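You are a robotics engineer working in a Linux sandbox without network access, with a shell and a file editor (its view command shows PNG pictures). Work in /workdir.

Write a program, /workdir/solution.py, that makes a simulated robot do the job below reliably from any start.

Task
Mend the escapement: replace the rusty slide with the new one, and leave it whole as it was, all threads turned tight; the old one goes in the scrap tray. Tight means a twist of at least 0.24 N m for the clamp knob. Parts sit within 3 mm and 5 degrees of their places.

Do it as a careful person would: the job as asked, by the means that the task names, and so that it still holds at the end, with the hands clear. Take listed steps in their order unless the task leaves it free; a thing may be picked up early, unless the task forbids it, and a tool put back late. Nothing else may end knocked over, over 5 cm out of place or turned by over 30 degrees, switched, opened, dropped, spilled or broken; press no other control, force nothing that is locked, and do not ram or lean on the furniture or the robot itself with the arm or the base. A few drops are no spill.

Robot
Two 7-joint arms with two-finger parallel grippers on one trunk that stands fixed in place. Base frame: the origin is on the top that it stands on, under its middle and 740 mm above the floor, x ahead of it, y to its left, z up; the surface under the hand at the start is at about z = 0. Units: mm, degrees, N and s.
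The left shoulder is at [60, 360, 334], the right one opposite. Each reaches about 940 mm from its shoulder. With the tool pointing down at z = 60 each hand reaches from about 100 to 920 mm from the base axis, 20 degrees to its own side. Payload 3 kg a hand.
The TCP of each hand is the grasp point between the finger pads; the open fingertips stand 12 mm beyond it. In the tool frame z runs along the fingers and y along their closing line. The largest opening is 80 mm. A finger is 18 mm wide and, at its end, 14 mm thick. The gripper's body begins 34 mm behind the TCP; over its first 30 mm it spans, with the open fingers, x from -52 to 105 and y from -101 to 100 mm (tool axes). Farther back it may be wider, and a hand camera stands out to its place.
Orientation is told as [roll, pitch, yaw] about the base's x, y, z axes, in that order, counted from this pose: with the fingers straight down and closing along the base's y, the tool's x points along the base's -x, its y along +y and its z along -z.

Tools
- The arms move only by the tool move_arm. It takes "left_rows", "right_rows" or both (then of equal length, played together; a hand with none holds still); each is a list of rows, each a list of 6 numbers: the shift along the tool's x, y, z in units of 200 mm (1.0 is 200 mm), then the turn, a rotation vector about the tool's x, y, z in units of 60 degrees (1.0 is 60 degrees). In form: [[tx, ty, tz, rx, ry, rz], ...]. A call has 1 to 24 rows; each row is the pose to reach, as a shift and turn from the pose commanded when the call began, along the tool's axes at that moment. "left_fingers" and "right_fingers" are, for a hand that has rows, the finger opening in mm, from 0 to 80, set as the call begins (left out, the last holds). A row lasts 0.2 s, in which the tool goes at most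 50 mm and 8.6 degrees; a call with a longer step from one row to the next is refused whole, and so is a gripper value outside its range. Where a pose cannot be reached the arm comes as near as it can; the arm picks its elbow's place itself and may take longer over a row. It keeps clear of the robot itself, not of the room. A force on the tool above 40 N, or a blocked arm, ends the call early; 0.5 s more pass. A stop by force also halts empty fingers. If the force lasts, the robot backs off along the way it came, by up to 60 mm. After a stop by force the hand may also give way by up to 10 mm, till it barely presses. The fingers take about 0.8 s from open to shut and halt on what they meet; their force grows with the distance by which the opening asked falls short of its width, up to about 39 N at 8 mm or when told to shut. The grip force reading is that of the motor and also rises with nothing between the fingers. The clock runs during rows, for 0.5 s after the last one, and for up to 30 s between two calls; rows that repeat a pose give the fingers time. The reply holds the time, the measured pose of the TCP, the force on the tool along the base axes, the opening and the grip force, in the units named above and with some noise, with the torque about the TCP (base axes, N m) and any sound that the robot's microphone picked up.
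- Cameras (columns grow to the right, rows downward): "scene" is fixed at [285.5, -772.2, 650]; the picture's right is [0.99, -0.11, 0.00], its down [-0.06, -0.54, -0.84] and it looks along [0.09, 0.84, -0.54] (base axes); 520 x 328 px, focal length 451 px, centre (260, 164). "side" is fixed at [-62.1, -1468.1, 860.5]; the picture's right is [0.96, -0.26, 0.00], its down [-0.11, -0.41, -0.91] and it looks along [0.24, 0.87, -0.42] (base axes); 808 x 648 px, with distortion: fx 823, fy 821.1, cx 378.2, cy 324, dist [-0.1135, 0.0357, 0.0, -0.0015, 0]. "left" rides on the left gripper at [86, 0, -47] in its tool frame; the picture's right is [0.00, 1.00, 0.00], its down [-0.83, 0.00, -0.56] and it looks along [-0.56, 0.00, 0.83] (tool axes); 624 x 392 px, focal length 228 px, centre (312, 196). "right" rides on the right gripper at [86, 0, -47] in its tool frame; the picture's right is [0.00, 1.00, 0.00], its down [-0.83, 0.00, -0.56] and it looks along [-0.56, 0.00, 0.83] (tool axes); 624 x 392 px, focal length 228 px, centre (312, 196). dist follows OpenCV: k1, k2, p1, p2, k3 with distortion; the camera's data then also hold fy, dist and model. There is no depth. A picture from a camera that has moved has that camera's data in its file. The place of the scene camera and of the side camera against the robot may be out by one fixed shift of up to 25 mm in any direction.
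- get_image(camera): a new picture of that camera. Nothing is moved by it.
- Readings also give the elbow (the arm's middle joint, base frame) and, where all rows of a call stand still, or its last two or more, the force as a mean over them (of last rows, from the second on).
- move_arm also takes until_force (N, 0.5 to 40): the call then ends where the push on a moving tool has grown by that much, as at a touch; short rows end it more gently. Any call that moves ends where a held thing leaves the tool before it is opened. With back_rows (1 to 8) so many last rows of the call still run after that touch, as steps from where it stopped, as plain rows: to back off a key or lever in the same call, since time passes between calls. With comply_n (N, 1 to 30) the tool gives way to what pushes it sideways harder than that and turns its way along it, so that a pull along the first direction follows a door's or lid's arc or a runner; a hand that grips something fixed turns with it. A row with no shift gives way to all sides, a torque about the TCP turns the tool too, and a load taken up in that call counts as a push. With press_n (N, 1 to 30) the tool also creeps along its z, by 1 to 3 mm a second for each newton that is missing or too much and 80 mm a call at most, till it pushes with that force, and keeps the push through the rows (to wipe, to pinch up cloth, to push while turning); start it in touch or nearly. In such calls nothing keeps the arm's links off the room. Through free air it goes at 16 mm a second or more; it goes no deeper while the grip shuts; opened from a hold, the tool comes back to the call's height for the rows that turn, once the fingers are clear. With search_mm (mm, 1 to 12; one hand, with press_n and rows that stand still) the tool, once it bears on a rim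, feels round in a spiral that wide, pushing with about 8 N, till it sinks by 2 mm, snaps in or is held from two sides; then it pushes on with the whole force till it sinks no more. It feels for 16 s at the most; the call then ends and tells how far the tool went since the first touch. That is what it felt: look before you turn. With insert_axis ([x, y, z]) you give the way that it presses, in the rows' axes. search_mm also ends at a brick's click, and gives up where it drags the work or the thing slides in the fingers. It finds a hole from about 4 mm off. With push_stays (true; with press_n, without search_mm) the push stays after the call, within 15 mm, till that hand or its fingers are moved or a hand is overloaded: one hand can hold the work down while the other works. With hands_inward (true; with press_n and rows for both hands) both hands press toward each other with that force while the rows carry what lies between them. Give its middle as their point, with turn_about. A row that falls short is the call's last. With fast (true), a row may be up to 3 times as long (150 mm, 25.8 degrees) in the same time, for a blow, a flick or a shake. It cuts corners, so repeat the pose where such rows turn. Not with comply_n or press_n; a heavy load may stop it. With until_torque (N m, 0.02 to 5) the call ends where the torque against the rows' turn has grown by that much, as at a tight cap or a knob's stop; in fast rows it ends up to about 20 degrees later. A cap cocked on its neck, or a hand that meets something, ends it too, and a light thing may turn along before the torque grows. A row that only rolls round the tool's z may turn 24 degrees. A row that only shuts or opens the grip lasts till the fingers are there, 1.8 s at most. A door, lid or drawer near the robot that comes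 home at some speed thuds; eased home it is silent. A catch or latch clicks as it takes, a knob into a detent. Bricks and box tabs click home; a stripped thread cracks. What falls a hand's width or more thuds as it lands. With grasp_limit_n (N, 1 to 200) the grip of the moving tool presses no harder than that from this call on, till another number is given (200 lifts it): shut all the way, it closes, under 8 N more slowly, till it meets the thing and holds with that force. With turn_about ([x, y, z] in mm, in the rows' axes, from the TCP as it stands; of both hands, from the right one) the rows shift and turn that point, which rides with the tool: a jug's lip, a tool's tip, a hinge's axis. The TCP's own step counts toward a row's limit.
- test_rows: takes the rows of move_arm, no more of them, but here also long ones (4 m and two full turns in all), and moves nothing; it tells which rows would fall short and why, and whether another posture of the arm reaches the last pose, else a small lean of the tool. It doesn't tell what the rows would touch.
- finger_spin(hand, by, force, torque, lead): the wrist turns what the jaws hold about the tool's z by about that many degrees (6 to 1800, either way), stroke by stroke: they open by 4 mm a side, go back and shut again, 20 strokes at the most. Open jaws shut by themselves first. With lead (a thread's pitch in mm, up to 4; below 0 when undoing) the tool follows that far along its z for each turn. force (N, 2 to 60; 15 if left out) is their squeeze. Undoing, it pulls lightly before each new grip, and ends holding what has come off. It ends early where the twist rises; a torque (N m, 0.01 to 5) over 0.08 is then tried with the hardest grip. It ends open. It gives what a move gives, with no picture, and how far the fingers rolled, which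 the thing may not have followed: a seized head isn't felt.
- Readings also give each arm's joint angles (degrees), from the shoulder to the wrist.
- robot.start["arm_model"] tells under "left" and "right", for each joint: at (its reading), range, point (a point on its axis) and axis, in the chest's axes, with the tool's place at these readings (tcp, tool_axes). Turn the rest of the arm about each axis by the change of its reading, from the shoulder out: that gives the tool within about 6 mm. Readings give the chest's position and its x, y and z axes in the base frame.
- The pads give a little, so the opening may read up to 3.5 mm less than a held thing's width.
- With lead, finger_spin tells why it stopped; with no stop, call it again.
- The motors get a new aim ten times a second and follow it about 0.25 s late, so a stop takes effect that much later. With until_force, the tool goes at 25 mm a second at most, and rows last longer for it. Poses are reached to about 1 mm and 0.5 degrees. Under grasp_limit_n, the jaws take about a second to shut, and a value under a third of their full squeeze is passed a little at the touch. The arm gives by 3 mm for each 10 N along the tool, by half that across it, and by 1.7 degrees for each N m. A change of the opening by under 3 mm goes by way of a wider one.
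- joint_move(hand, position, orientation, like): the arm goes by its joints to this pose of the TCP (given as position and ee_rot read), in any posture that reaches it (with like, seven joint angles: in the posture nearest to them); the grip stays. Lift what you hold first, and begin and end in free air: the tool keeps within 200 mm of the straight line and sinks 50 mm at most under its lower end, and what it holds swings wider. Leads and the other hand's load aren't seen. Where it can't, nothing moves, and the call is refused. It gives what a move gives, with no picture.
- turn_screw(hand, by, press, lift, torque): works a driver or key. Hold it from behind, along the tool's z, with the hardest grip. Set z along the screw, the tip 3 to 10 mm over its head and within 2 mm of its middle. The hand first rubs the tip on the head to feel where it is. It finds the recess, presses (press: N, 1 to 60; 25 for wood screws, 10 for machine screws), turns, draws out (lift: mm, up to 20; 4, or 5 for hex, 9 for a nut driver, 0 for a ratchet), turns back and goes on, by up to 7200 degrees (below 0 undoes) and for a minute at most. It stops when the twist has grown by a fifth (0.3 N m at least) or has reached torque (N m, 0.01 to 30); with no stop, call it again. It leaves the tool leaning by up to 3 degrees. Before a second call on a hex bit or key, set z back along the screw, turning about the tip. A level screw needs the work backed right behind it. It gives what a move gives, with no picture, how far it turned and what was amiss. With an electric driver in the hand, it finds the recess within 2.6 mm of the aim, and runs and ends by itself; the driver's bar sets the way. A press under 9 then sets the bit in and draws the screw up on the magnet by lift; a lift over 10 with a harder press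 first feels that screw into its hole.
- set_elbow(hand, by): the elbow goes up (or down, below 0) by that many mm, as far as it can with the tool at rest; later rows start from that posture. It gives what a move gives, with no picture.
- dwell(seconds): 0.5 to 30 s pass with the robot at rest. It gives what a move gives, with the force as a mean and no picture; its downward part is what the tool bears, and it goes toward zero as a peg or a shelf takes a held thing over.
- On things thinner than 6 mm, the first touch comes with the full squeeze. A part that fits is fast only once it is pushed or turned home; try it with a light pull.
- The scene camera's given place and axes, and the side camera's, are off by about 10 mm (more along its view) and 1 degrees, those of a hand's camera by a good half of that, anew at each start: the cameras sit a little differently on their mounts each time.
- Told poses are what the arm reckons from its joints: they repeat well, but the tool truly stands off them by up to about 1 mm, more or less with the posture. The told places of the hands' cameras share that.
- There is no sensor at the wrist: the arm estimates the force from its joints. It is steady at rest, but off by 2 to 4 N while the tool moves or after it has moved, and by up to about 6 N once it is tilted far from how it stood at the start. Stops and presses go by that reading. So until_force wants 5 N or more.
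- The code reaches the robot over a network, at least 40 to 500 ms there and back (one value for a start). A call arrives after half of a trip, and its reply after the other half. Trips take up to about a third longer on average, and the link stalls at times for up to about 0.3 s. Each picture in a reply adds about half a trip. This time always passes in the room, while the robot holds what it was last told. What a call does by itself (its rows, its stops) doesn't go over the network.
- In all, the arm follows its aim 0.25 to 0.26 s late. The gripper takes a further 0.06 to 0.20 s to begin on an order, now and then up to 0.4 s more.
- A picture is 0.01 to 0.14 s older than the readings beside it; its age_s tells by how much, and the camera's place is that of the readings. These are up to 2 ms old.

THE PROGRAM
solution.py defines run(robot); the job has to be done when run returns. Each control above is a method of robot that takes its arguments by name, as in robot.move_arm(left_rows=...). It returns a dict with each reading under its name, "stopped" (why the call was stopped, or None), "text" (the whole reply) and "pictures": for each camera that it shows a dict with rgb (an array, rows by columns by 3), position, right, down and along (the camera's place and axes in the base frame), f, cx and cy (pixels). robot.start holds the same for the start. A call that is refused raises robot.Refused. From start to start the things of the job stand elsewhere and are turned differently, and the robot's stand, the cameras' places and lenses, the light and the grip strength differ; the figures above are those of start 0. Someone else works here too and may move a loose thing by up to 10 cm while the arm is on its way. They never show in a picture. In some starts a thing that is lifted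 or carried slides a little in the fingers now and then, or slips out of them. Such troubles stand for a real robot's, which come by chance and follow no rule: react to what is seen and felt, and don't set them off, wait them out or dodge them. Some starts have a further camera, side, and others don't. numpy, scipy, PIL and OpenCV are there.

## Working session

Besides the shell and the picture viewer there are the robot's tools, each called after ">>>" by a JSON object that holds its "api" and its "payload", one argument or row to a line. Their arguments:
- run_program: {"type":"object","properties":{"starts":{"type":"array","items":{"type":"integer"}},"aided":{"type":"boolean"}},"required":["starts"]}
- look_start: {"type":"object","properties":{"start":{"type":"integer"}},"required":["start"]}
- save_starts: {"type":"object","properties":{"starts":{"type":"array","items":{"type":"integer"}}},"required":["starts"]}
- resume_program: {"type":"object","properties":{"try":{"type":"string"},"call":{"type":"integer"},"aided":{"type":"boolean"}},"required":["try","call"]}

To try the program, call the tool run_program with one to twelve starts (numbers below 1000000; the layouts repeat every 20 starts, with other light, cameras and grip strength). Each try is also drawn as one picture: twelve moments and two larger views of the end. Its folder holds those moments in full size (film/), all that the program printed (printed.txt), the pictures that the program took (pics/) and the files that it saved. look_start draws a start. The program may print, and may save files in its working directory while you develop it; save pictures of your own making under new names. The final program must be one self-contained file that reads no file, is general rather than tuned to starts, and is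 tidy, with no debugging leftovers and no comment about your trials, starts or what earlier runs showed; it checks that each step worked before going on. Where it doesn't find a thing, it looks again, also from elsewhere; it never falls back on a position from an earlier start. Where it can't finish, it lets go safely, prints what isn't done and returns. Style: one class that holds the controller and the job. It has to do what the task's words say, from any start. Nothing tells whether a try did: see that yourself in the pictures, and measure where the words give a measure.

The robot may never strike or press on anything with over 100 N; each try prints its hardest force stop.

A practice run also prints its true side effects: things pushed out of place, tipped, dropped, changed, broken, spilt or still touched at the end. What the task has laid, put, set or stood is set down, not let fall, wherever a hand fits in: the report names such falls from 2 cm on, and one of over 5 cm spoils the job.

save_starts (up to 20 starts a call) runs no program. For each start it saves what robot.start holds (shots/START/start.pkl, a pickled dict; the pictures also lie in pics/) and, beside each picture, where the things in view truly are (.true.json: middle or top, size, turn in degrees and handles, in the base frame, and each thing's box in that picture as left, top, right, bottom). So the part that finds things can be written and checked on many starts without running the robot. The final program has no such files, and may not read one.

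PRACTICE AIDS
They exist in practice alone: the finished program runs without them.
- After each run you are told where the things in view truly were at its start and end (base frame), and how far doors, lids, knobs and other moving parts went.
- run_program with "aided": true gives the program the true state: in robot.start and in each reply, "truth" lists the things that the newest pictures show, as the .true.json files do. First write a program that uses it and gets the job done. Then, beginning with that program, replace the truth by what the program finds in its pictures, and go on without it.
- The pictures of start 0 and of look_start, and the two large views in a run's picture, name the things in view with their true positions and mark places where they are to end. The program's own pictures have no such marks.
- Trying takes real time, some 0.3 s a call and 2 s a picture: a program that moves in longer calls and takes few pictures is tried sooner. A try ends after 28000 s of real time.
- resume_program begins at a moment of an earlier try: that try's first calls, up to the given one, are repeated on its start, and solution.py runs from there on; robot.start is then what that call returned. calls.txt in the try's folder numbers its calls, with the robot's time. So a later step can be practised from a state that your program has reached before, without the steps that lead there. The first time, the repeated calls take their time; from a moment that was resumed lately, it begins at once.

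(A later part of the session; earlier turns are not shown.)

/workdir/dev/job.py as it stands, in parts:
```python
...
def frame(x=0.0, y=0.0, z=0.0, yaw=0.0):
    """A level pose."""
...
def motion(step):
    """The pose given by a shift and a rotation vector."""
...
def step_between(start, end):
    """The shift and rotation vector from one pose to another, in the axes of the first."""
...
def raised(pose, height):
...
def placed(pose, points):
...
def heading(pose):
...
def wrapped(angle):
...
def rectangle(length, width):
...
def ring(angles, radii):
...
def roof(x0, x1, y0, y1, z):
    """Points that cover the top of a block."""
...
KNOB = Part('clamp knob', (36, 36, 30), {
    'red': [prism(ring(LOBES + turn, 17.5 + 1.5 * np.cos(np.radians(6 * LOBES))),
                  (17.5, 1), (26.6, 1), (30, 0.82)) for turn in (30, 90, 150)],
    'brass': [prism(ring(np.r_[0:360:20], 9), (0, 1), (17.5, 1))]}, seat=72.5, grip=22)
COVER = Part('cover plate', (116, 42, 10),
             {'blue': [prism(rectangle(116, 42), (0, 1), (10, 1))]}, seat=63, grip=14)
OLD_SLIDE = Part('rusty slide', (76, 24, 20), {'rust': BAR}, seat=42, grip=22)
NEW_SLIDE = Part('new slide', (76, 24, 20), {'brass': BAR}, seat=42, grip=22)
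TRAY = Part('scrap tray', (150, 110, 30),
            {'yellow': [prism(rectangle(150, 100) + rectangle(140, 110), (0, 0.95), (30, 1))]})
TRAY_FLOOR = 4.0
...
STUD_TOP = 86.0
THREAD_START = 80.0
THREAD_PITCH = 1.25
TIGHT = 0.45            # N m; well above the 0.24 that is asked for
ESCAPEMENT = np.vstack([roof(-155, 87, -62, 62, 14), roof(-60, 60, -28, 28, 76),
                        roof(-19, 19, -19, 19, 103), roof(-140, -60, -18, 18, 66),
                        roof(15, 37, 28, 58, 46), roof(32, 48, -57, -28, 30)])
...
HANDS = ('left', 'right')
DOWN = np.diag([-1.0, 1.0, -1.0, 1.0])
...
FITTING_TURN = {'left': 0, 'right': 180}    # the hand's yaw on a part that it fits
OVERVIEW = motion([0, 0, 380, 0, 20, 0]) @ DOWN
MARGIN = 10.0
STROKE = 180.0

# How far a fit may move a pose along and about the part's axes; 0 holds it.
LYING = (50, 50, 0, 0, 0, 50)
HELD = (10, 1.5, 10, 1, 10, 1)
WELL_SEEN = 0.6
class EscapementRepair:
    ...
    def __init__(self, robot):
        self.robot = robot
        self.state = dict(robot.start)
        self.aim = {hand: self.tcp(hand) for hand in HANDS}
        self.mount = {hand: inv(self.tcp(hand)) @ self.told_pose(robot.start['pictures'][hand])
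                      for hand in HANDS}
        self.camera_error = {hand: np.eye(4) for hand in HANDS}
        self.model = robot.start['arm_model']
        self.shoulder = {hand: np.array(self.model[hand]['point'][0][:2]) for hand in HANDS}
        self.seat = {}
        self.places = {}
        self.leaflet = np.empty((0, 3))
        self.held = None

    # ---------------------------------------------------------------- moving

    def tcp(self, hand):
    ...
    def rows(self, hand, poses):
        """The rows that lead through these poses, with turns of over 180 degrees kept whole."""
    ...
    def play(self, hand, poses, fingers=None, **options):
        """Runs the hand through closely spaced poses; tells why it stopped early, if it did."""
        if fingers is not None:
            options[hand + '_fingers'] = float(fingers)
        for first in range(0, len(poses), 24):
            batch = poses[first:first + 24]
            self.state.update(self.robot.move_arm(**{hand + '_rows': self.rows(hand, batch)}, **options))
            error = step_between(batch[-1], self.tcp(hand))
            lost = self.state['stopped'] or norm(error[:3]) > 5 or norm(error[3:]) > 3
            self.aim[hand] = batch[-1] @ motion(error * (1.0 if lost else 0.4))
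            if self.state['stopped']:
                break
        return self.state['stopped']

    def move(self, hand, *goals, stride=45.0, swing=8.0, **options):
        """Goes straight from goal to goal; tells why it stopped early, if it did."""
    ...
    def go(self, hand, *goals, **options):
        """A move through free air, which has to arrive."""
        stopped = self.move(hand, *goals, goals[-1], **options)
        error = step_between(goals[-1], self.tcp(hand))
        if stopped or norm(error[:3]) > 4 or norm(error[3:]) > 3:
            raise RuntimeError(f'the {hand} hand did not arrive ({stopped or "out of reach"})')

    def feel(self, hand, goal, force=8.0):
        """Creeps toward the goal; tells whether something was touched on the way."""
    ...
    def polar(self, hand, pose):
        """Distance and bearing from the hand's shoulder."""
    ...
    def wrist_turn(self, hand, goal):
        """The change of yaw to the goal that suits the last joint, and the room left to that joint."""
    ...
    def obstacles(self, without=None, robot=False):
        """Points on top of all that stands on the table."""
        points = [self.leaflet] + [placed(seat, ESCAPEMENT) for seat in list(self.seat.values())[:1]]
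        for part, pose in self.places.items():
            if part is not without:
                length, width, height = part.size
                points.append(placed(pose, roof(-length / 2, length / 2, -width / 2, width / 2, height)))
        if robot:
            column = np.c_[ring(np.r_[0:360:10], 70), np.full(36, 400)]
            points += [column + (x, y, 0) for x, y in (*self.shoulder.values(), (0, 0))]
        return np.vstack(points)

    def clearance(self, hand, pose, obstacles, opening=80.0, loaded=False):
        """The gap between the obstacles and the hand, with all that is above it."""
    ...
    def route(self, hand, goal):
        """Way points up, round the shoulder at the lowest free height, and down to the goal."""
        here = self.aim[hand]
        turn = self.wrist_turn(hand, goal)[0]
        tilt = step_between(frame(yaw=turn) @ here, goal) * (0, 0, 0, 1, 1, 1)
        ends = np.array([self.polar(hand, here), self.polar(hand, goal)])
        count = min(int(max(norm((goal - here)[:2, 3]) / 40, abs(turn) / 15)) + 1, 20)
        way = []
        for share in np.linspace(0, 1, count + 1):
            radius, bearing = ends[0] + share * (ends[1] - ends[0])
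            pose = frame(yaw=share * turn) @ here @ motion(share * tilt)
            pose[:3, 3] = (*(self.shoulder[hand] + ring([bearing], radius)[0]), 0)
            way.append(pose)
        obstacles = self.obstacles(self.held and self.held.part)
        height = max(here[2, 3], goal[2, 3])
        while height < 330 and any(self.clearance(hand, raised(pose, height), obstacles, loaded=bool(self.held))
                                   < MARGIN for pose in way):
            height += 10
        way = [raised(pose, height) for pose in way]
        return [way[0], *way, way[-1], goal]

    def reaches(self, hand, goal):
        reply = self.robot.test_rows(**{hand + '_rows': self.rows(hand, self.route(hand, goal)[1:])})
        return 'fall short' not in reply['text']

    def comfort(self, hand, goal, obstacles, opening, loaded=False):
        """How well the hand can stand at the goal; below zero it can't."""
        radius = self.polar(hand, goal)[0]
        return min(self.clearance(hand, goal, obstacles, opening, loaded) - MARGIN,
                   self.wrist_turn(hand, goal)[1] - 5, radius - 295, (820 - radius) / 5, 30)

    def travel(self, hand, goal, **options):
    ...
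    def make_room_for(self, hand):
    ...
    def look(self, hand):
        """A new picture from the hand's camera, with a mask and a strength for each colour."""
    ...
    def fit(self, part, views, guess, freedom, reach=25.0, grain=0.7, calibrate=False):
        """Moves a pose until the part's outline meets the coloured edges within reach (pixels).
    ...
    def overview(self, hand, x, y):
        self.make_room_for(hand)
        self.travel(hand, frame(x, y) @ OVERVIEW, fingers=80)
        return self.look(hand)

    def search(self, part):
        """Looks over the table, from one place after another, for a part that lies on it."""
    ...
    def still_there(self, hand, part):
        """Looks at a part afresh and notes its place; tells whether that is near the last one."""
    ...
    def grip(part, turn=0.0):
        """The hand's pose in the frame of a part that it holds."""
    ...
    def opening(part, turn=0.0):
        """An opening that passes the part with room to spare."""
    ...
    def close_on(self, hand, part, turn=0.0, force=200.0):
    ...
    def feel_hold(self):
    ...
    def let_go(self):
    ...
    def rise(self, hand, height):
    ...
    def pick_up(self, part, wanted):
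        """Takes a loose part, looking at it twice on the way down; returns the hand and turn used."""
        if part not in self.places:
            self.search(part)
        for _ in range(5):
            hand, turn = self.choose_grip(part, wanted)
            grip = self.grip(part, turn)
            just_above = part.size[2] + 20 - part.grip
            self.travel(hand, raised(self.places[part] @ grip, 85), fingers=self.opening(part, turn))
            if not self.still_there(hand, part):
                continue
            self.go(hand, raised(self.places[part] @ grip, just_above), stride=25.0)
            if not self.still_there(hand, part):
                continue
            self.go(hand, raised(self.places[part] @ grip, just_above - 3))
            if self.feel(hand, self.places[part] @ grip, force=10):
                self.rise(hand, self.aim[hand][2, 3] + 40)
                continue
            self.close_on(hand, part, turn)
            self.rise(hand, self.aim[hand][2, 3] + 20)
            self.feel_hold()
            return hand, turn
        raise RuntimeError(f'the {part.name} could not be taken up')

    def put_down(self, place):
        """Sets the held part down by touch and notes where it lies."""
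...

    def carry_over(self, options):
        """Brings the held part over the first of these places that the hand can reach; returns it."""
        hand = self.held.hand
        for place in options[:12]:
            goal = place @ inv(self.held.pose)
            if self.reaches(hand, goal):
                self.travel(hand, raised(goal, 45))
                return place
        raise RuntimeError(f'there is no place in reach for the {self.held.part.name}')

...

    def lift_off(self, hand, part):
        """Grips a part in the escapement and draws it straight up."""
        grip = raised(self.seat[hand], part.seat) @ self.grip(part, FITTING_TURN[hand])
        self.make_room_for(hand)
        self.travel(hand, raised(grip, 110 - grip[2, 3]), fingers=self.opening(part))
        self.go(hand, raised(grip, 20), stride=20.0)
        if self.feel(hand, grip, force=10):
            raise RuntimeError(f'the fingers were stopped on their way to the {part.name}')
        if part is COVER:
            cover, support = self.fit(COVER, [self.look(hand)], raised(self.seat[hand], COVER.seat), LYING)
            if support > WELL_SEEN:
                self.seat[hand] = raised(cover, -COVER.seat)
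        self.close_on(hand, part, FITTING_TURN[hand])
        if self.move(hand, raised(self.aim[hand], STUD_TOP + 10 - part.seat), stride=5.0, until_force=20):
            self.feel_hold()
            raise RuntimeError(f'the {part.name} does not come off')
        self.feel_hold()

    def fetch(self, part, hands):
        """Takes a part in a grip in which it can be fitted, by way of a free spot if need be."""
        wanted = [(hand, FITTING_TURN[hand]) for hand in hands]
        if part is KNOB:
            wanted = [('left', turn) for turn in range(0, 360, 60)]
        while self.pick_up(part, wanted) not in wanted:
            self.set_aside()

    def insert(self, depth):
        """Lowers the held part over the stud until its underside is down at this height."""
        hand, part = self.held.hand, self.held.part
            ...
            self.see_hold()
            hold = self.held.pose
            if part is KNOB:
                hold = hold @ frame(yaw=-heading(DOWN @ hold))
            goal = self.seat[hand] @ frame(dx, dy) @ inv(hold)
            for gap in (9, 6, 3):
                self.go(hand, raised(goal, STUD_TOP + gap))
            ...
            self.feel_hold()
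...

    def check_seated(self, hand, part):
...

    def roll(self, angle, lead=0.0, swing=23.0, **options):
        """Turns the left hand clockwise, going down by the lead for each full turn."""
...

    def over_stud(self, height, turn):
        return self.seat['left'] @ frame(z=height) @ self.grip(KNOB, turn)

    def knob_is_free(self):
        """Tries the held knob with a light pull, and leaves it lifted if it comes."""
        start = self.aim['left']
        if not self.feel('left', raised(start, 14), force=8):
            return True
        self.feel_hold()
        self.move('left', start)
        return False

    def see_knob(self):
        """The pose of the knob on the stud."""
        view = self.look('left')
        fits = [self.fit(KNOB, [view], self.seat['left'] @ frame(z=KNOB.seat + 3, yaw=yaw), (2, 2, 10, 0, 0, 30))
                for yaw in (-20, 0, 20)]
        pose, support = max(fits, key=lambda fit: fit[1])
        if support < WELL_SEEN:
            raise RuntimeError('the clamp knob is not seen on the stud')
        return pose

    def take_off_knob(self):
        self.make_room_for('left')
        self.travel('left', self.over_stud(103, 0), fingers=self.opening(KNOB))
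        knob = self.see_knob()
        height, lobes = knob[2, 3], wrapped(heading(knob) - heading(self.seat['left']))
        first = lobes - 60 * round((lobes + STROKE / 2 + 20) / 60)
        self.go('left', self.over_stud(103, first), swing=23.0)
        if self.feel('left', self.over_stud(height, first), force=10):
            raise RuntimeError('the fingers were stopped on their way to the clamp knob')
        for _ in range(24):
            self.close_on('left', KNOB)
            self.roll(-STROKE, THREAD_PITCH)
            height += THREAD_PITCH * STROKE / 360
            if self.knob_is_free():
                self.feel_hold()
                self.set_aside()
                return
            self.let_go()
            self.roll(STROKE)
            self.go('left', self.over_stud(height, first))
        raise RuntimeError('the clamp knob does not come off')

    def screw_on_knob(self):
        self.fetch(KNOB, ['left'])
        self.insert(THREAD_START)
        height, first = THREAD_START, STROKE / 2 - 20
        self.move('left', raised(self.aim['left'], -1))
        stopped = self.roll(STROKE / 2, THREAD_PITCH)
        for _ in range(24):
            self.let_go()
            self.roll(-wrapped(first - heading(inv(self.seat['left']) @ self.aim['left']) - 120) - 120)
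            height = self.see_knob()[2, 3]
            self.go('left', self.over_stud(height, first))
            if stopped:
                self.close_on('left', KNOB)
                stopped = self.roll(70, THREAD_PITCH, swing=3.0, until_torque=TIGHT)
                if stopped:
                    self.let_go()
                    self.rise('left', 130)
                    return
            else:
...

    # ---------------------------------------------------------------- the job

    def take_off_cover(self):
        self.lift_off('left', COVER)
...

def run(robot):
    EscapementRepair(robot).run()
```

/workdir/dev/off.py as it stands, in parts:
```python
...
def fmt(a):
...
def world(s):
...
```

View /workdir/v/a.png

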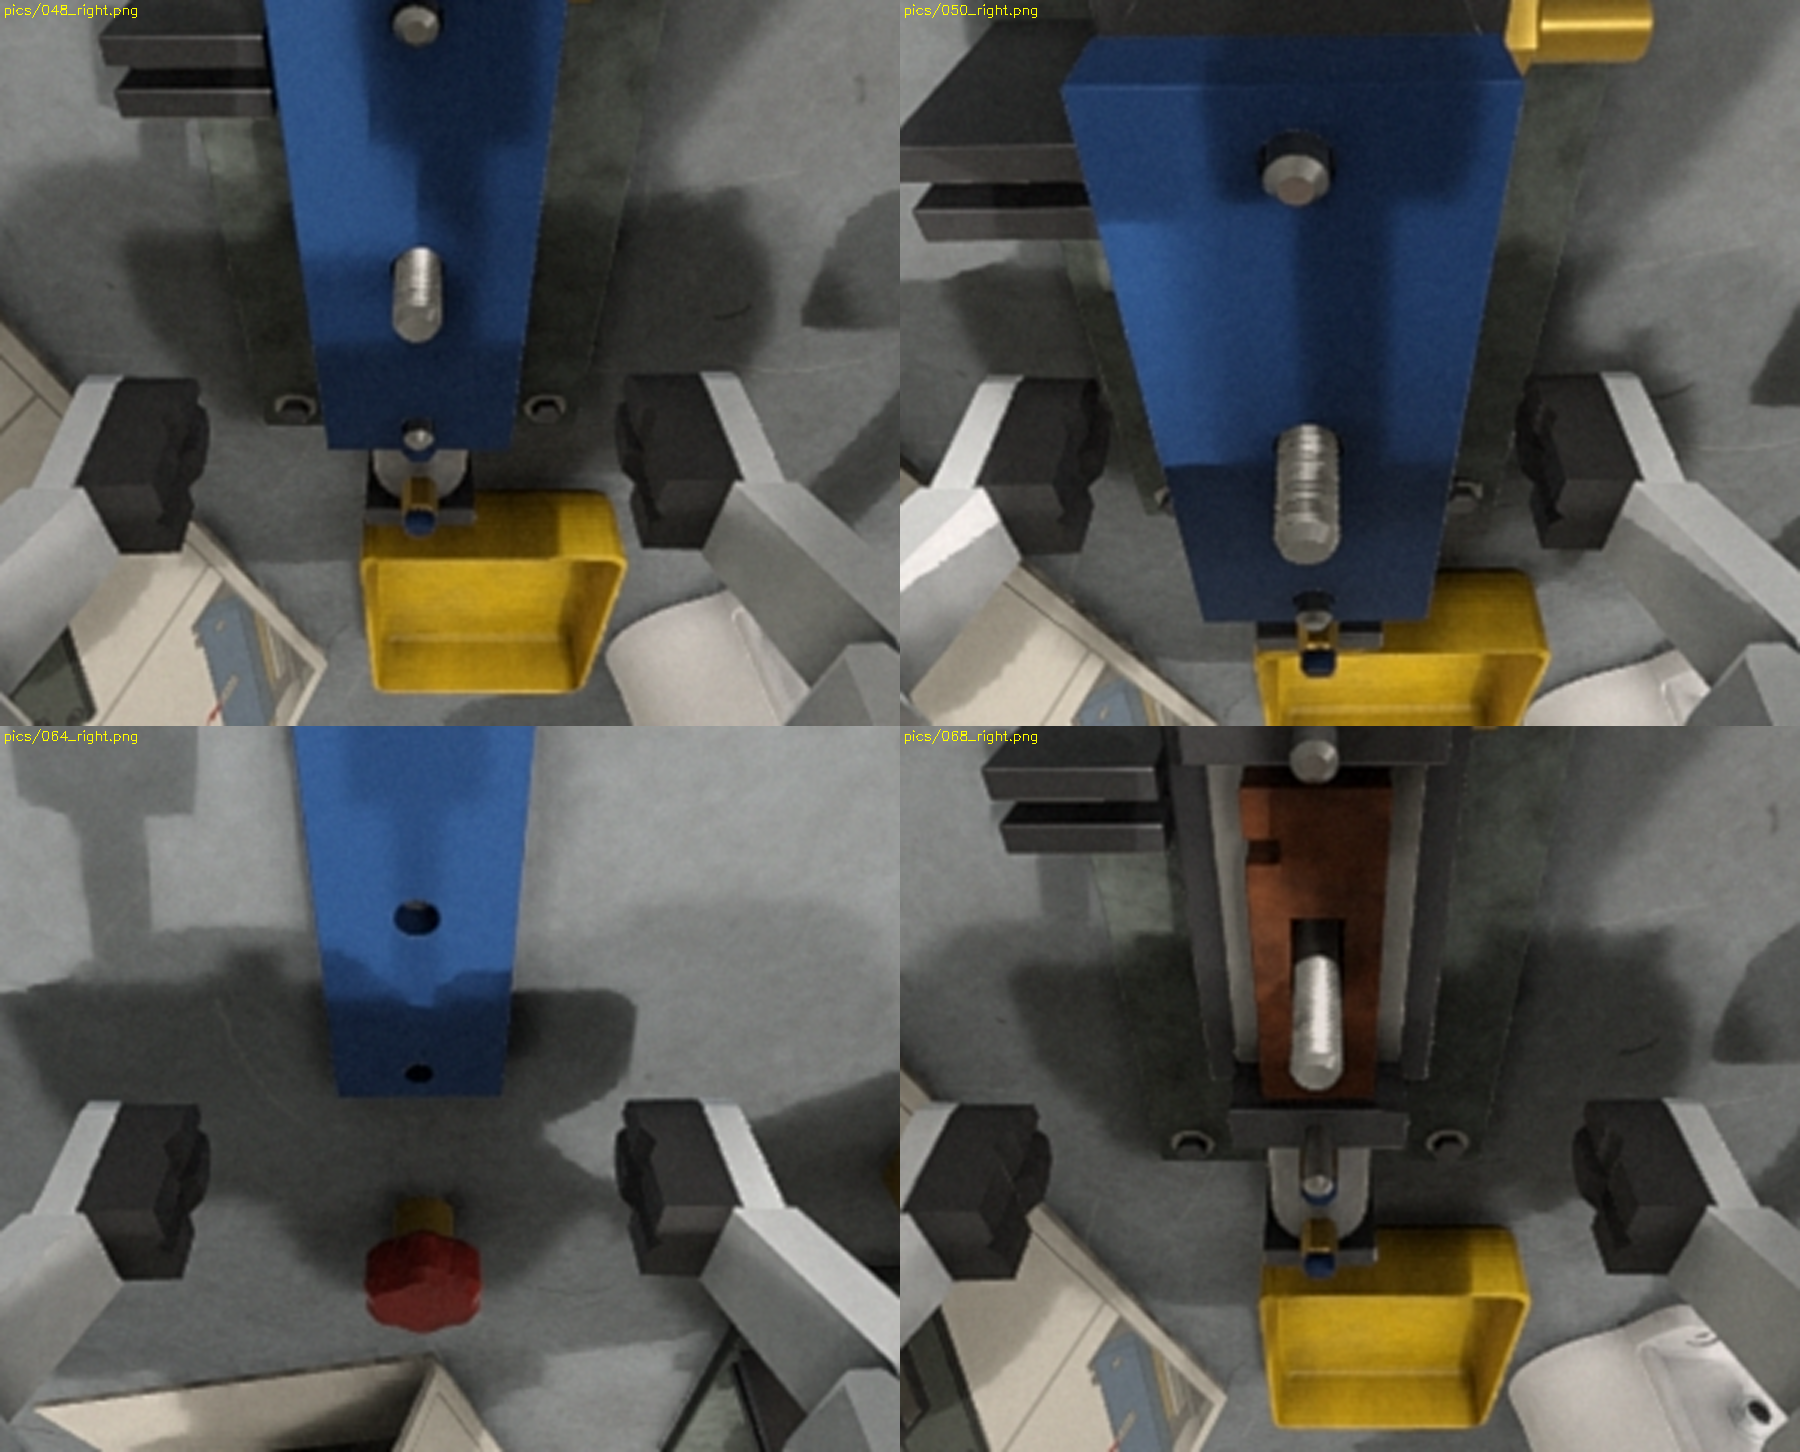

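```bash
cd /workdir/dev && cp job.py job_v1.py && python3 - <<'E'
s=open('job.py').read()
def rep(a,b,n=1):
    global s
    assert s.count(a)>=1,a
    s=s.replace(a,b)
def between(a,b,new):
    global s
    i=s.index(a); j=s.index(b,i); s=s[:i]+new+s[j:]
rep("seat=72.5, grip=22","seat=72.5, grip=19")
rep("seat=63, grip=14","seat=63, grip=13")
rep("seat=42, grip=22","seat=42, grip=20.5")
rep("""            lost = self.state['stopped'] or norm(error[:3]) > 5 or norm(error[3:]) > 3
            self.aim[hand] = batch[-1] @ motion(error * (1.0 if lost else 0.4))
""","""            cut_short = self.state['stopped'] or norm(error[:3]) > 7 or norm(error[3:]) > 5
            self.aim[hand] = self.tcp(hand) if cut_short else batch[-1]
""")
rep('''        """A move through free air, which has to arrive."""
        stopped = self.move(hand, *goals, goals[-1], **options)
        error = step_between(goals[-1], self.tcp(hand))
        if stopped or norm(error[:3]) > 4 or norm(error[3:]) > 3:
            raise RuntimeError(f'the {hand} hand did not arrive ({stopped or "out of reach"})')
''','''        """A move through free air, which has to arrive. The next one makes up for a share of its error."""
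        stopped = self.move(hand, *goals, goals[-1], **options)
        error = step_between(goals[-1], self.tcp(hand))
        if stopped or norm(error[:3]) > 7 or norm(error[3:]) > 5:
            raise RuntimeError(f'the {hand} hand did not arrive ({stopped or "out of reach"})')
        self.aim[hand] = goals[-1] @ motion(0.4 * error)
''')
between("        obstacles = self.obstacles(self.held and self.held.part)\n","    def reaches",'''        loaded = bool(self.held) and self.held.hand == hand
        obstacles = self.obstacles()
        heights = np.full(len(way), CARRY_HEIGHT if loaded else max(here[2, 3], goal[2, 3]))
        for index, pose in enumerate(way):
            while heights[index] < 330 and self.clearance(hand, raised(pose, heights[index]), obstacles,
                                                          loaded=loaded) < MARGIN:
                heights[index] += 10
        heights[[0, -1]] = np.maximum(heights[[0, -1]], (here[2, 3], goal[2, 3]))
        way = [raised(pose, height) for pose, height in zip(way, ndimage.maximum_filter1d(heights, 3))]
        return [way[0], *way, way[-1], goal]

''')
between("    def reaches","    def comfort",'''    def reaches(self, hand, goal):
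        """Whether the arm can come to the goal from above."""
        way = self.route(hand, raised(goal, LOOK_HEIGHT))[1:-2] + [goal]
        return 'fall short' not in self.robot.test_rows(**{hand + '_rows': self.rows(hand, way)})['text']

''')
rep("(820 - radius) / 5, 30)","(790 - radius) / 2, 30)")
rep("MARGIN = 10.0\nSTROKE = 180.0\n","MARGIN = 10.0\nCARRY_HEIGHT = 70.0\nLOOK_HEIGHT = 85.0\nSTROKE = (-120.0, 60.0)     # the hand's yaw on the escapement at both ends of a stroke on the knob\n")
rep("raised(self.places[part] @ grip, 85)","raised(self.places[part] @ grip, LOOK_HEIGHT)")
rep("""        self.held = None

    # ----""","""        self.fitted = {KNOB, COVER, OLD_SLIDE}
        self.held = None

    # ----""")
rep("self.travel(hand, frame(x, y) @ OVERVIEW, fingers=80)","self.travel(hand, frame(x, y) @ OVERVIEW, fingers=None if self.held else 80)")
rep("""            self.close_on(hand, part, turn)
            self.rise(hand, self.aim[hand][2, 3] + 20)
""","""            self.close_on(hand, part, turn)
            del self.places[part]
            self.rise(hand, self.aim[hand][2, 3] + 20)
""")
between("    def carry_over","    def lift_off",'''    def carry_over(self, options, height=45.0):
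        """Brings the held part over the best of these (merit, place) that the hand can reach; returns it."""
        hand = self.held.hand
        for _, place in sorted(options, key=lambda option: -option[0])[:30]:
            goal = place @ inv(self.held.pose)
            if self.reaches(hand, goal):
                self.travel(hand, raised(goal, height))
                return place
        raise RuntimeError(f'there is no place in reach for the {self.held.part.name}')

    def set_aside(self):
        """Lays the held part on a free spot from which a hand can take it to the escapement."""
        hand, part = self.held.hand, self.held.part
        obstacles = self.obstacles(robot=True)
        options = []
        for x, y in np.mgrid[240:600:25, -420:60:25].reshape(2, -1).T:
            nearest = min([norm(pose[:2, 3] - (x, y)) for pose in self.places.values()] + [160])
            if nearest < 95 or self.polar('right', frame(x, y))[0] < 250:
                continue
            for yaw in range(0, 360, 45):
                place = frame(x, y, 0, heading(self.seat[hand]) + yaw)
                goal = place @ inv(self.held.pose)
                ease = self.comfort(hand, goal, obstacles, self.held.opening, loaded=True)
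                if ease >= 0:
                    ease = min(ease, max(self.comfort(taker, place @ self.grip(part, turn), obstacles, 60)
                                         for taker, turn in self.fitting_grips(part)[:2]))
                way = norm((goal - self.aim[hand])[:2, 3]) + norm((place - self.seat[hand])[:2, 3])
                if ease >= 0:
                    options.append((8 * ease + 2 * nearest - way - abs(self.wrist_turn(hand, goal)[0]) / 2, place))
        self.put_down(self.carry_over(options))

    @staticmethod
    def fitting_grips(part):
        """The hands and their turns on a part in which they can fit it."""
        if part is KNOB:
            return [('left', turn) for turn in range(0, 360, 60)]
        if part is COVER:
            return [('right', 180), ('right', 0), ('left', 0), ('left', 180)]
        return list(FITTING_TURN.items())

''')
rep("""        self.close_on(hand, part, FITTING_TURN[hand])
        if self.move(hand, raised(self.aim[hand], STUD_TOP + 10 - part.seat), stride=5.0, until_force=20):
            self.feel_hold()
            raise RuntimeError(f'the {part.name} does not come off')
        self.feel_hold()
""","""        self.close_on(hand, part, FITTING_TURN[hand])
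        self.fitted.remove(part)
        if self.move(hand, raised(self.aim[hand], STUD_TOP + 10 - part.seat), stride=5.0, until_force=20):
            self.feel_hold()
            raise RuntimeError(f'the {part.name} does not come off')
        self.feel_hold()
""")
between("    def fetch","    def insert",'''    def fetch(self, part):
        """Takes a part in a grip in which it can be fitted, by way of a free spot if need be."""
        wanted = self.fitting_grips(part)
        for _ in range(4):
            if self.pick_up(part, wanted) in wanted:
                return
            self.set_aside()
        raise RuntimeError(f'the {part.name} could not be gripped for fitting')

''')
rep("""            hold = self.held.pose
            if part is KNOB:
                hold = hold @ frame(yaw=-heading(DOWN @ hold))
""","""            hold = self.held.pose
            spare = wrapped(-FITTING_TURN[hand] - heading(DOWN @ hold))
            hold = hold @ frame(yaw=spare if part is KNOB else 180 * round(spare / 180))
""")
between("    def roll(","    def see_knob",'''    def over_stud(self, height, turn):
        """The left hand's pose on a knob that stands at this height."""
        return raised(self.seat['left'], height) @ self.grip(KNOB, turn)

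    def roll(self, turn, lead=0.0, swing=23.0, **options):
        """Turns the left hand about the stud to this yaw, rising by the lead for each full turn."""
        here = inv(self.over_stud(0, 0) @ DOWN) @ self.aim['left']
        angle = turn - heading(here)
        shares = np.linspace(0, angle, int(abs(angle) / swing) + 2)[1:]
        return self.play('left', [self.over_stud(here[2, 3] + lead * share / 360, heading(here) + share)
                                  for share in shares], **options)

''')
between("    def see_knob","    # ---------------------------------------------------------------- the job",'''    def see_knob(self):
        """The height and the yaw of the knob on the stud."""
        view, seat = self.look('left'), self.seat['left']
        fits = [self.fit(KNOB, [view], seat @ frame(z=THREAD_START - 3, yaw=yaw), (1, 1, 10, 0, 0, 30))
                for yaw in (-20, 0, 20)]
        pose, support = max(fits, key=lambda fit: fit[1])
        if support < WELL_SEEN:
            raise RuntimeError('the clamp knob is not seen on the stud')
        return pose[2, 3], heading(inv(seat) @ pose)

    def grip_knob(self, turn, force=200.0):
        """Turns the open hand to about this yaw and shuts it on two flats; returns the knob's height and the yaw."""
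        self.roll(turn)
        height, lobes = self.see_knob()
        turn += (lobes - turn + 30) % 60 - 30
        self.go('left', self.over_stud(height, turn), swing=15.0, stride=15.0)
        self.close_on('left', KNOB, force=force)
        return height, turn

    def knob_is_free(self):
        """Tries the held knob with a light pull."""
        start, height = self.aim['left'], self.tcp('left')[2, 3]
        self.move('left', raised(start, 4.5))
        if self.tcp('left')[2, 3] > height + 3:
            return True
        self.move('left', start)
        return False

    def unscrew_knob(self):
        self.make_room_for('left')
        self.travel('left', self.over_stud(103, 0), fingers=self.opening(KNOB))
        if self.feel('left', self.over_stud(self.see_knob()[0], 0), force=10):
            raise RuntimeError('the fingers were stopped on their way to the clamp knob')
        turn = STROKE[0]
        for _ in range(24):
            height, turn = self.grip_knob(turn)
            self.roll(turn + 180, THREAD_PITCH)
            if height > THREAD_START - 3 and self.knob_is_free():
                self.fitted.remove(KNOB)
                self.go('left', self.over_stud(STUD_TOP + 10, turn + 180), stride=6.0)
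                return
            self.let_go()
            turn = STROKE[0] + (turn - STROKE[0] + 30) % 60 - 30
        raise RuntimeError('the clamp knob does not come off')

    def tighten_knob(self):
        """Runs the knob down with a light grip, then turns it slowly until the twist is there."""
        turn, seated = STROKE[1], False
        for _ in range(30):
            height, turn = self.grip_knob(turn, force=200.0 if seated else 20.0)
            if not seated:
                lead = THREAD_PITCH + 2 * (height > THREAD_START - 1)
                seated = bool(self.roll(turn - 180, lead, until_torque=0.2))
            else:
                seated = bool(self.roll(turn - 70, THREAD_PITCH, swing=3.0, until_torque=TIGHT))
                if seated:
                    self.let_go()
                    return
            self.let_go()
            turn = STROKE[1] + (turn - STROKE[1] + 30) % 60 - 30
        raise RuntimeError('the clamp knob does not come tight')

''')
between("    def take_off_cover","def run(robot)",'''    def take_off_knob(self):
        if KNOB in self.fitted:
            self.unscrew_knob()
            self.set_aside()
        elif KNOB not in self.places:
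            self.search(KNOB)

    def take_off_cover(self):
        if COVER in self.fitted:
            self.lift_off('right', COVER)
            self.set_aside()
        elif COVER not in self.places:
            self.search(COVER)

    def tray_places(self):
        """Places for the held slide inside the tray, each with its merit."""
        hand, obstacles = self.held.hand, self.obstacles(TRAY, robot=True)
        outline = [(x, y, 0) for x, y in rectangle(76, 24) + rectangle(20, self.held.opening + 30)]
        options = []
        for x, y, yaw in np.mgrid[-30:31:15, -8:9:8, 0:360:30].reshape(3, -1).T:
            inside = frame(x, y, TRAY_FLOOR, yaw)
            room = (np.array(TRAY.size[:2]) / 2 - 6 - abs(placed(inside, outline)[:, :2])).min()
            place = self.places[TRAY] @ inside
            goal = place @ inv(self.held.pose)
            if room > 3:
                ease = self.comfort(hand, goal, obstacles, self.held.opening)
                options.append((ease + room - abs(self.wrist_turn(hand, goal)[0]) / 20, place))
        return options

    def scrap_old_slide(self):
        if OLD_SLIDE in self.fitted:
            self.lift_off('right', OLD_SLIDE)
        else:
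            self.pick_up(OLD_SLIDE, [('right', 0), ('right', 180)])
        for _ in range(4):
            place = self.carry_over(self.tray_places(), LOOK_HEIGHT)
            if self.still_there(self.held.hand, TRAY):
                self.put_down(place)
                return
        raise RuntimeError('the scrap tray was not found where it was seen')

    def fit_in(self, part):
        self.fetch(part)
        hand = self.held.hand
        self.insert(THREAD_START if part is KNOB else part.seat)
        self.let_go()
        self.fitted.add(part)
        if part is not KNOB:
            self.rise(hand, 130)
            self.check_seated(hand, part)

    def fit_new_slide(self):
        self.fit_in(NEW_SLIDE)

    def fit_cover(self):
        self.fit_in(COVER)

    def fit_knob(self):
        self.fit_in(KNOB)
        self.tighten_knob()
        self.rise('left', 130)
        for part in (COVER, KNOB):
            self.check_seated('left', part)

    def recover(self):
        """Frees the hands after a step that went wrong."""
        if self.held:
            hand = self.held.hand
            if self.state[hand + '_opening'] < self.held.width - 5:
                self.let_go()
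            else:
                self.set_aside()
        for hand in HANDS:
            self.rise(hand, 150)

    def run(self):
        steps = [self.survey, self.take_off_knob, self.take_off_cover, self.scrap_old_slide,
                 self.fit_new_slide, self.fit_cover, self.fit_knob]
        for step in steps:
            for _ in range(3):
                try:
                    step()
                    break
                except RuntimeError as trouble:
                    print(trouble)
                    self.recover()
            else:
                return
        self.rise('left', 300)
        print('The escapement is mended.')


''')
open('job.py','w').write(s)
E
python3 - <<'E'
import sys; sys.path.insert(0,'/workdir/dev')
from off import *
import time
for s in (1,14,16,7,8):
    J=world(s); 
    for hand,part in (('left',KNOB),('right',COVER),('left',NEW_SLIDE)):
        J.aim[hand]=raised(J.seat[hand],96)@J.grip(part,FITTING_TURN[hand]); J.state[hand+'_joint angles']=[0]*6+[-15 if hand=='left' else -45]
        J.places.pop(part,None)
        J.held=SimpleNamespace(hand=hand,part=part,pose=inv(J.grip(part,FITTING_TURN[hand])),opening=J.opening(part))
        def co(o): 
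            o.sort(key=lambda x:-x[0]); print(s,part.name,len(o),fmt(o[0][1]) if o else None,[int(p[2,3]) for p in J.route(hand,raised(o[0][1]@inv(J.held.pose),45))] if o else 0,round(time.time()-t,1)); return o[0][1] if o else frame()
        J.carry_over=co; J.put_down=lambda p: J.places.__setitem__(part,p); t=time.time(); J.set_aside()
E
```

```text
1 clamp knob 209 <465.0 -245.0 0.0|0.0 0.0 -90.0> [140, 140, 140, 140, 120, 100, 70, 70, 70, 64] 1.5
1 cover plate 337 <415.0 -420.0 0.0|0.0 0.0 -90.0> [140, 140, 140, 140, 120, 90, 70, 70, 70, 70, 70, 70, 58] 1.1
1 new slide 50 <315.0 -320.0 0.0|0.0 0.0 -90.0> [140, 140, 140, 140, 140, 120, 80, 70, 70, 65] 0.9
14 clamp knob 322 <390.0 -270.0 0.0|0.0 0.0 -90.0> [140, 140, 140, 140, 140, 100, 70, 70, 70, 64] 1.1
14 cover plate 453 <490.0 -170.0 0.0|0.0 0.0 -90.0> [140, 140, 140, 150, 220, 250, 250, 250, 70, 70, 58] 1.0
14 new slide 28 <315.0 -345.0 0.0|0.0 0.0 -90.0> [140, 140, 140, 140, 140, 120, 70, 70, 70, 65] 0.7
16 clamp knob 415 <315.0 -320.0 0.0|0.0 0.0 -135.0> [140, 140, 140, 140, 140, 120, 110, 70, 70, 64] 1.0
16 cover plate 657 <465.0 -220.0 0.0|0.0 0.0 -45.0> [140, 140, 140, 140, 140, 100, 70, 70, 70, 58] 1.0
16 new slide 85 <565.0 -145.0 0.0|0.0 0.0 -90.0> [140, 140, 140, 140, 130, 100, 70, 70, 70, 70, 65] 0.8
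7 clamp knob 247 <465.0 -245.0 0.0|0.0 0.0 -90.0> [140, 140, 140, 140, 120, 100, 70, 70, 70, 64] 1.1
7 cover plate 360 <390.0 -370.0 0.0|0.0 0.0 -90.0> [140, 140, 140, 140, 140, 90, 70, 70, 70, 70, 58] 1.0
7 new slide 8 <315.0 -295.0 0.0|0.0 0.0 -135.0> [140, 140, 140, 140, 140, 120, 70, 70, 65] 0.8
8 clamp knob 131 <540.0 -195.0 0.0|0.0 0.0 -90.0> [140, 140, 140, 140, 130, 80, 80, 70, 70, 64] 1.0
8 cover plate 260 <390.0 -420.0 0.0|0.0 0.0 -90.0> [140, 140, 140, 140, 140, 120, 70, 70, 70, 70, 70, 58] 0.9
8 new slide 60 <315.0 -320.0 0.0|0.0 0.0 -90.0> [140, 140, 140, 140, 140, 120, 80, 70, 70, 65] 0.9
```

```bash
cd /workdir/dev && python3 - <<'E'
s=open('job.py').read()
def rep(a,b,n=1):
    global s
    assert s.count(a)>=1,a
    s=s.replace(a,b)
rep("""        ends = np.array([self.polar(hand, here), self.polar(hand, goal)])
""","""        least = min(self.polar(hand, here)[0], self.polar(hand, goal)[0], 380)
""")
rep("""            radius, bearing = ends[0] + share * (ends[1] - ends[0])
            pose = frame(yaw=share * turn) @ here @ motion(share * tilt)
            pose[:3, 3] = (*(self.shoulder[hand] + ring([bearing], radius)[0]), 0)
""","""            reach = (here + share * (goal - here))[:2, 3] - self.shoulder[hand]
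            pose = frame(yaw=share * turn) @ here @ motion(share * tilt)
            pose[:3, 3] = (*(self.shoulder[hand] + reach * max(least / norm(reach), 1)), 0)
""")
rep('"""Way points up, round the shoulder at the lowest free height, and down to the goal."""','"""Way points to the goal that keep off the shoulder and over the obstacles; a part is carried low."""')
rep("heights[index] += 10","heights[index] += 5")
rep("roof(-19, 19, -19, 19, 103), roof","roof(-5, 5, -5, 5, STUD_TOP), roof")
rep("""        points = [self.leaflet] + [placed(seat, ESCAPEMENT) for seat in list(self.seat.values())[:1]]
        for part, pose in self.places.items():
            if part is not without:
""","""        points, poses = [self.leaflet], dict(self.places)
        if self.seat:
            points.append(placed(self.seat['right'], ESCAPEMENT))
            poses.update({part: raised(self.seat['right'], part.seat) for part in self.fitted})
        for part, pose in poses.items():
            if part is not without:
""")
open('job.py','w').write(s)
E
cat job.py wrap.py > ../solution.py
```

```text
(no output)
```

>>> {"api": "run_program", "payload": {
  "starts": [0,1,2,9],
  "aided": true
}}

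```text
start 0: the program ran to its end; ended at 282 s after 168 calls; force stops 0; side effects: none; picture: runs/015_start0/film.png
truly, at the start (base frame, mm): new slide middle [241.0, -173.0, 10.0], turned 3.0 degrees; cover plate middle [240.0, -20.0, 68.0], turned -90.0 degrees; clamp knob middle [240.0, -20.0, 87.0], turned -90.0 degrees; scrap tray top [210.0, 260.0, 4.0], turned -90.0 degrees; leaflet middle [447.0, 195.0, 133.0], turned -74.0 degrees; scrap tray middle [210.0, 260.0, 15.0], turned -90.0 degrees
truly, at the end (base frame, mm): new slide middle [241.0, -173.0, 10.0], turned 3.0 degrees; cover plate middle [240.0, -20.0, 68.0], turned -90.0 degrees; clamp knob middle [413.0, -193.0, 15.0], turned 75.0 degrees; scrap tray top [210.0, 260.0, 4.0], turned -90.0 degrees; leaflet middle [447.0, 195.0, 133.0], turned -74.0 degrees; scrap tray middle [210.0, 260.0, 15.0], turned -90.0 degrees
the right hand did not arrive (stopped in row 8 (right hand): the held thing left the tool; the commanded pose is now the measured one)
the rusty slide is not between the fingers
the rusty slide is not between the fingers
the rusty slide is not between the fingers
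t 282.0 calls 168

start 1: the program ran to its end; ended at 222 s after 129 calls; force stops 0; side effects: none; picture: runs/015_start1/film.png
truly, at the start (base frame, mm): new slide middle [279.0, -323.0, 10.0], turned 171.0 degrees; cover plate middle [290.0, -120.0, 68.0], turned -90.0 degrees; clamp knob middle [290.0, -120.0, 87.0], turned -90.0 degrees; rusty slide middle [290.0, -120.0, 52.0], turned -90.0 degrees; scrap tray top [260.0, 160.0, 4.0], turned -90.0 degrees; leaflet middle [542.0, 139.0, 133.0], turned -100.0 degrees
truly, at the end (base frame, mm): new slide middle [279.0, -323.0, 10.0], turned 171.0 degrees; cover plate middle [290.0, -120.0, 68.0], turned -90.0 degrees; clamp knob middle [439.0, -269.0, 15.0], turned 75.0 degrees; rusty slide middle [290.0, -120.0, 52.0], turned -90.0 degrees; scrap tray top [260.0, 160.0, 4.0], turned -90.0 degrees
f
    rep = getattr(s._r, name)(**kw); s.n += 1
           ~~~~~~~~~~~~^^
Refused: row 1 steps farther than a row can; nothing moved

t 221.8 calls 128

start 2: the program ran to its end; ended at 195 s after 128 calls; force stops 0; side effects: none; picture: runs/015_start2/film.png
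truly, at the start (base frame, mm): new slide middle [475.0, -187.0, 10.0], turned 31.0 degrees; cover plate middle [340.0, -70.0, 68.0], turned -90.0 degrees; clamp knob middle [340.0, -70.0, 87.0], turned -90.0 degrees; scrap tray top [310.0, 210.0, 4.0], turned -90.0 degrees; leaflet middle [528.0, 249.0, 133.0], turned -90.0 degrees; scrap tray middle [310.0, 210.0, 15.0], turned -90.0 degrees
truly, at the end (base frame, mm): new slide middle [475.0, -187.0, 10.0], turned 31.0 degrees; cover plate middle [340.0, -70.0, 68.0], turned -90.0 degrees; clamp knob middle [338.0, -271.0, 15.0], turned 119.0 degrees; scrap tray top [310.0, 210.0, 4.0], turned -90.0 degrees
f
    rep = getattr(s._r, name)(**kw); s.n += 1
           ~~~~~~~~~~~~^^
Refused: row 1 steps farther than a row can; nothing moved

t 194.7 calls 127

start 9: the program ran to its end; ended at 383 s after 204 calls; force stops 0; side effects: none; picture: runs/015_start9/film.png
truly, at the start (base frame, mm): new slide middle [478.0, 17.0, 10.0], turned 80.0 degrees; cover plate middle [290.0, 30.0, 68.0], turned -90.0 degrees; clamp knob middle [290.0, 30.0, 87.0], turned -90.0 degrees; rusty slide middle [290.0, 30.0, 52.0], turned -90.0 degrees; scrap tray top [260.0, 310.0, 4.0], turned -90.0 degrees; leaflet middle [546.0, 322.0, 133.0], turned -73.0 degrees; scrap tray middle [260.0, 310.0, 15.0], turned -90.0 degrees
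truly, at the end (base frame, mm): new slide middle [290.0, 29.0, 52.0], turned -90.0 degrees; cover plate middle [415.0, -145.0, 5.0], turned -90.0 degrees; clamp knob middle [238.0, -169.0, 15.0], turned 75.0 degrees; rusty slide middle [263.0, 311.0, 14.0], turned -30.0 degrees; scrap tray top [260.0, 310.0, 4.0], turned -90.0 degrees
the new slide is not seen in its place
no hand can get at the new slide
no hand can get at the new slide
t 382.8 calls 204
```

```bash
cd /workdir; cat > dev/L <<'E'
#!/bin/bash
# L run start from to [t]: compact log between sim times
awk -v a=$3 -v b=$4 '$1+0>=a && $1+0<=b' /workdir/runs/$1_start$2/log.txt | { if [ "$5" = t ]; then cat; else grep -v -e ' truth ' -e ' fit '; fi; } | grep -v -e '> let_go' -e '> close_on' -e '> see_' -e '> feel' -e '< feel' | sed "s/'grasp_limit_n'/gl/; s/'[a-z]*_fingers'/f/; s/stopped in row/r/; s/the commanded pose.*//; s/the force on the tool changed.*/force/; s/  */ /g; s/, /,/g; s/\.0,/,/g" | cut -c1-${W:-200}
E
chmod +x dev/L; dev/L 015 0 196 240; echo; dev/L 015 2 190 200 | tail -8
```

```text
 196 #122 L 19 [415.4,-195.3,64.0] [-0.3,0,-44.5] F [0.4,0.1,0.2] Tz 0.12 op 35.1 38.6 j [26,48,35,99,-36,45,34] 
 196 < carry_over <415.0 -195.0 0.0|0.0 0.0 -44.6>
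 196 > put_down <415.0 -195.0 0.0|0.0 0.0 -44.6> 
 196 < hold <2.5 -0.3 -20.5|0.1 -2.2 -0.8>
 198 #124 L 3 [414.1,-194.2,28.2] [-0.1,2.2,-44.1] F [0.7,-0.6,0.5] Tz 0.0 op 35.1 38.8 j [28,52,33,96,-37,45,34] 
 200 #125 L 6 {'until_force': 7} [414.4,-194.3,19.7] [-0.1,2.2,-44.1] F [0.4,-0.9,1.5] Tz 0.07 op 35.1 38.9 j [28,54,33,96,-38,45,35] STOP r 5 (left hand): force
 201 #126 L 1 {gl: 200,f: 58.0} [413.7,-194.2,19.8] [-0.1,2.2,-44.1] F [1,-0.7,1.3] Tz 0.07 op 58.1 0.1 j [28,54,33,96,-38,45,35] 
 202 #127 L 5 [413.9,-192.8,90.3] [-0.1,2.2,-44.1] F [0.4,0.1,-0.5] Tz 0.02 op 58.1 0.1 j [25,46,37,99,-34,50,33] 
 202 > take_off_cover 
 202 > lift_off right cover plate 
 202 > travel left <350.0 500.0 480.0|0.0 0.0 0.0 v> 
 208 #128 L 24 [378.1,344.4,481.3] [-0.3,0.5,-9.7] F [1.3,-0.7,0.5] Tz 0.02 op 58.1 0.1 j [-10,-44,8,135,6,89,-14] 
 210 #129 L 7 [345.4,498.7,481.9] [0.3,-0.1,0.1] F [-0.2,-0.2,1.4] Tz -0.05 op 58.1 0.0 j [-18,-44,-5,136,-4,88,-22] 
 210 > travel right <240.2 -20.3 110.0|0.0 0.0 90.2 v> {'fingers': np.float64(64.0)}
 216 #130 R 24 {f: 64.0} [239.8,-20.4,199.5] [0.1,0.1,90.5] F [0.9,-1.2,-0.4] Tz -0.21 op 64.0 0.0 j [25,-19,39,157,19,40,-42] 
 217 #131 R 3 {f: 64.0} [240.7,-20.4,109.5] [0.1,0.2,90.4] F [-0.8,-2.2,1.1] Tz -0.14 op 64.0 0.1 j [17,1,44,159,-3,20,-26] 
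 218 #132 R 2 [240,-20.5,94.7] [0,0.1,90.0] F [-0.7,-0.8,0.6] Tz -0.15 op 64.0 0.0 j [18,5,42,159,-12,18,-20] 
 220 #133 R 6 {'until_force': 10} [240.8,-20.5,75.5] [0,0.1,90.1] F [-0.5,-1.6,-1.0] Tz -0.09 op 64.0 0.0 j [21,10,35,158,-23,15,-12] 
 222 #135 R 1 {gl: 200,f: 0.0} [240.6,-20.7,75.5] [0,0.1,90.0] F [-0.7,-1.7,-0.7] Tz -0.15 op 41.9 39.3 j [21,10,35,158,-23,15,-12] 
 224 #136 R 7 {'until_force': 20} [240.3,-20.7,108.2] [0,0.1,90.1] F [-0.6,-0.4,-1.9] Tz -0.2 op 41.9 38.7 j [16,2,45,159,-3,20,-26] 
 224 > set_aside 
 224 > carry_over [[-390.58,<365.0 -420.0 0.0|0.0 0.0 -89.9>],[-412.98,<365.0 -420.0 0.0|0.0 0.0 -44.9>],[-440.54,<365.0 -420.0 0.0|0.0 0.0 0.1>],[-480.58,<365.0 -420.0 0.0|0.0 0.0 90.1>],[-458.08,<36
 224 #137 test right every row is in reach
 224 > travel right <590.0 -120.0 58.0|0.0 0.0 90.1 v> 
 228 #138 R 24 [312.8,-41.2,119.8] [0,0.1,90.2] F [-1,-0.8,-0.9] Tz -0.14 op 0.0 21.0 j [11,2,40,155,-4,23,-36] STOP r 8 (right hand): the held thing left the tool; 
 228 !! raised in travel RuntimeError('the right hand did not arrive (r 8 (right hand): the held thing left the tool; 
 228 > recover 
 229 #139 R 1 {gl: 200,f: 64.00000000000001} [312,-41.4,119.7] [0,0.1,90.2] F [-0.5,-0.2,-0.9] Tz -0.1 op 64.1 0.1 j [11,2,40,155,-4,23,-36] 
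 230 #140 L 2 [345.5,498.6,481.9] [0.3,-0.1,0.1] F [-0.4,0,1.3] Tz 0.13 op 58.1 0.0 j [-18,-44,-5,136,-4,88,-22] 
 231 #141 R 3 [311.5,-40.6,150.6] [0,0.1,90.2] F [0.3,0.7,-0.7] Tz -0.05 op 64.1 0.0 j [13,-5,40,155,6,29,-43] 
 231 > take_off_cover 
 231 > search cover plate 
 231 > overview right 320 -200 
 231 > travel right <320.0 -200.0 380.0|0.0 20.0 0.0 v> {'fingers': 80}
 237 #142 R 23 {f: 80.0} [320.3,-200.3,380.3] [-0.1,20.1,-0.1] F [-0.7,-0.8,0.4] Tz -0.11 op 80.0 0.0 j [-6,-38,26,141,20,95,10] 
 237 < overview view143
 237 > spot cover plate [view143] 
 237 > overview right 500 -350 
 237 > travel right <500.0 -350.0 380.0|0.0 20.0 0.0 v> {'fingers': 80}
 240 #144 R 11 {f: 80.0} [500.8,-349.7,379.8] [-0.1,20.1,0.0] F [-0.6,-0.9,-0.7] Tz -0.16 op 80.0 0.1 j [-18,-8,18,118,2,90,-1] 
 240 < overview view145
 240 > spot cover plate [view145] 
 240 > overview right 300 150 
 240 > travel right <300.0 150.0 380.0|0.0 20.0 0.0 v> {'fingers': 80}

 191 #125 L 1 {gl: 200,f: 58.0} [338.3,-270.9,19.7] [0,1.4,-0.8] F [0.2,-0.2,-1.0] Tz -0.19 op 58.1 0.0 j [47,54,23,89,-25,43,79] 
 192 #126 L 5 [339.3,-270.3,90.0] [0,1.4,-0.8] F [0.3,1.7,-1.7] Tz -0.07 op 58.1 0.1 j [45,46,25,92,-22,48,78] 
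 192 > take_off_cover 
 192 > lift_off right cover plate 
 192 > travel left <350.0 500.0 480.0|0.0 0.0 0.0 v> 
 195 #127 L 24 [338.7,-271.1,441.2] [0,1.4,-0.8] F [0.3,-0.2,-0.8] Tz -0.13 op 58.1 0.1 j [46,30,30,64,-13,90,72] 
 195 !! raised in travel Refused('row 1 steps farther than a row can; nothing moved')
 195 Traceback (most recent call last):
```

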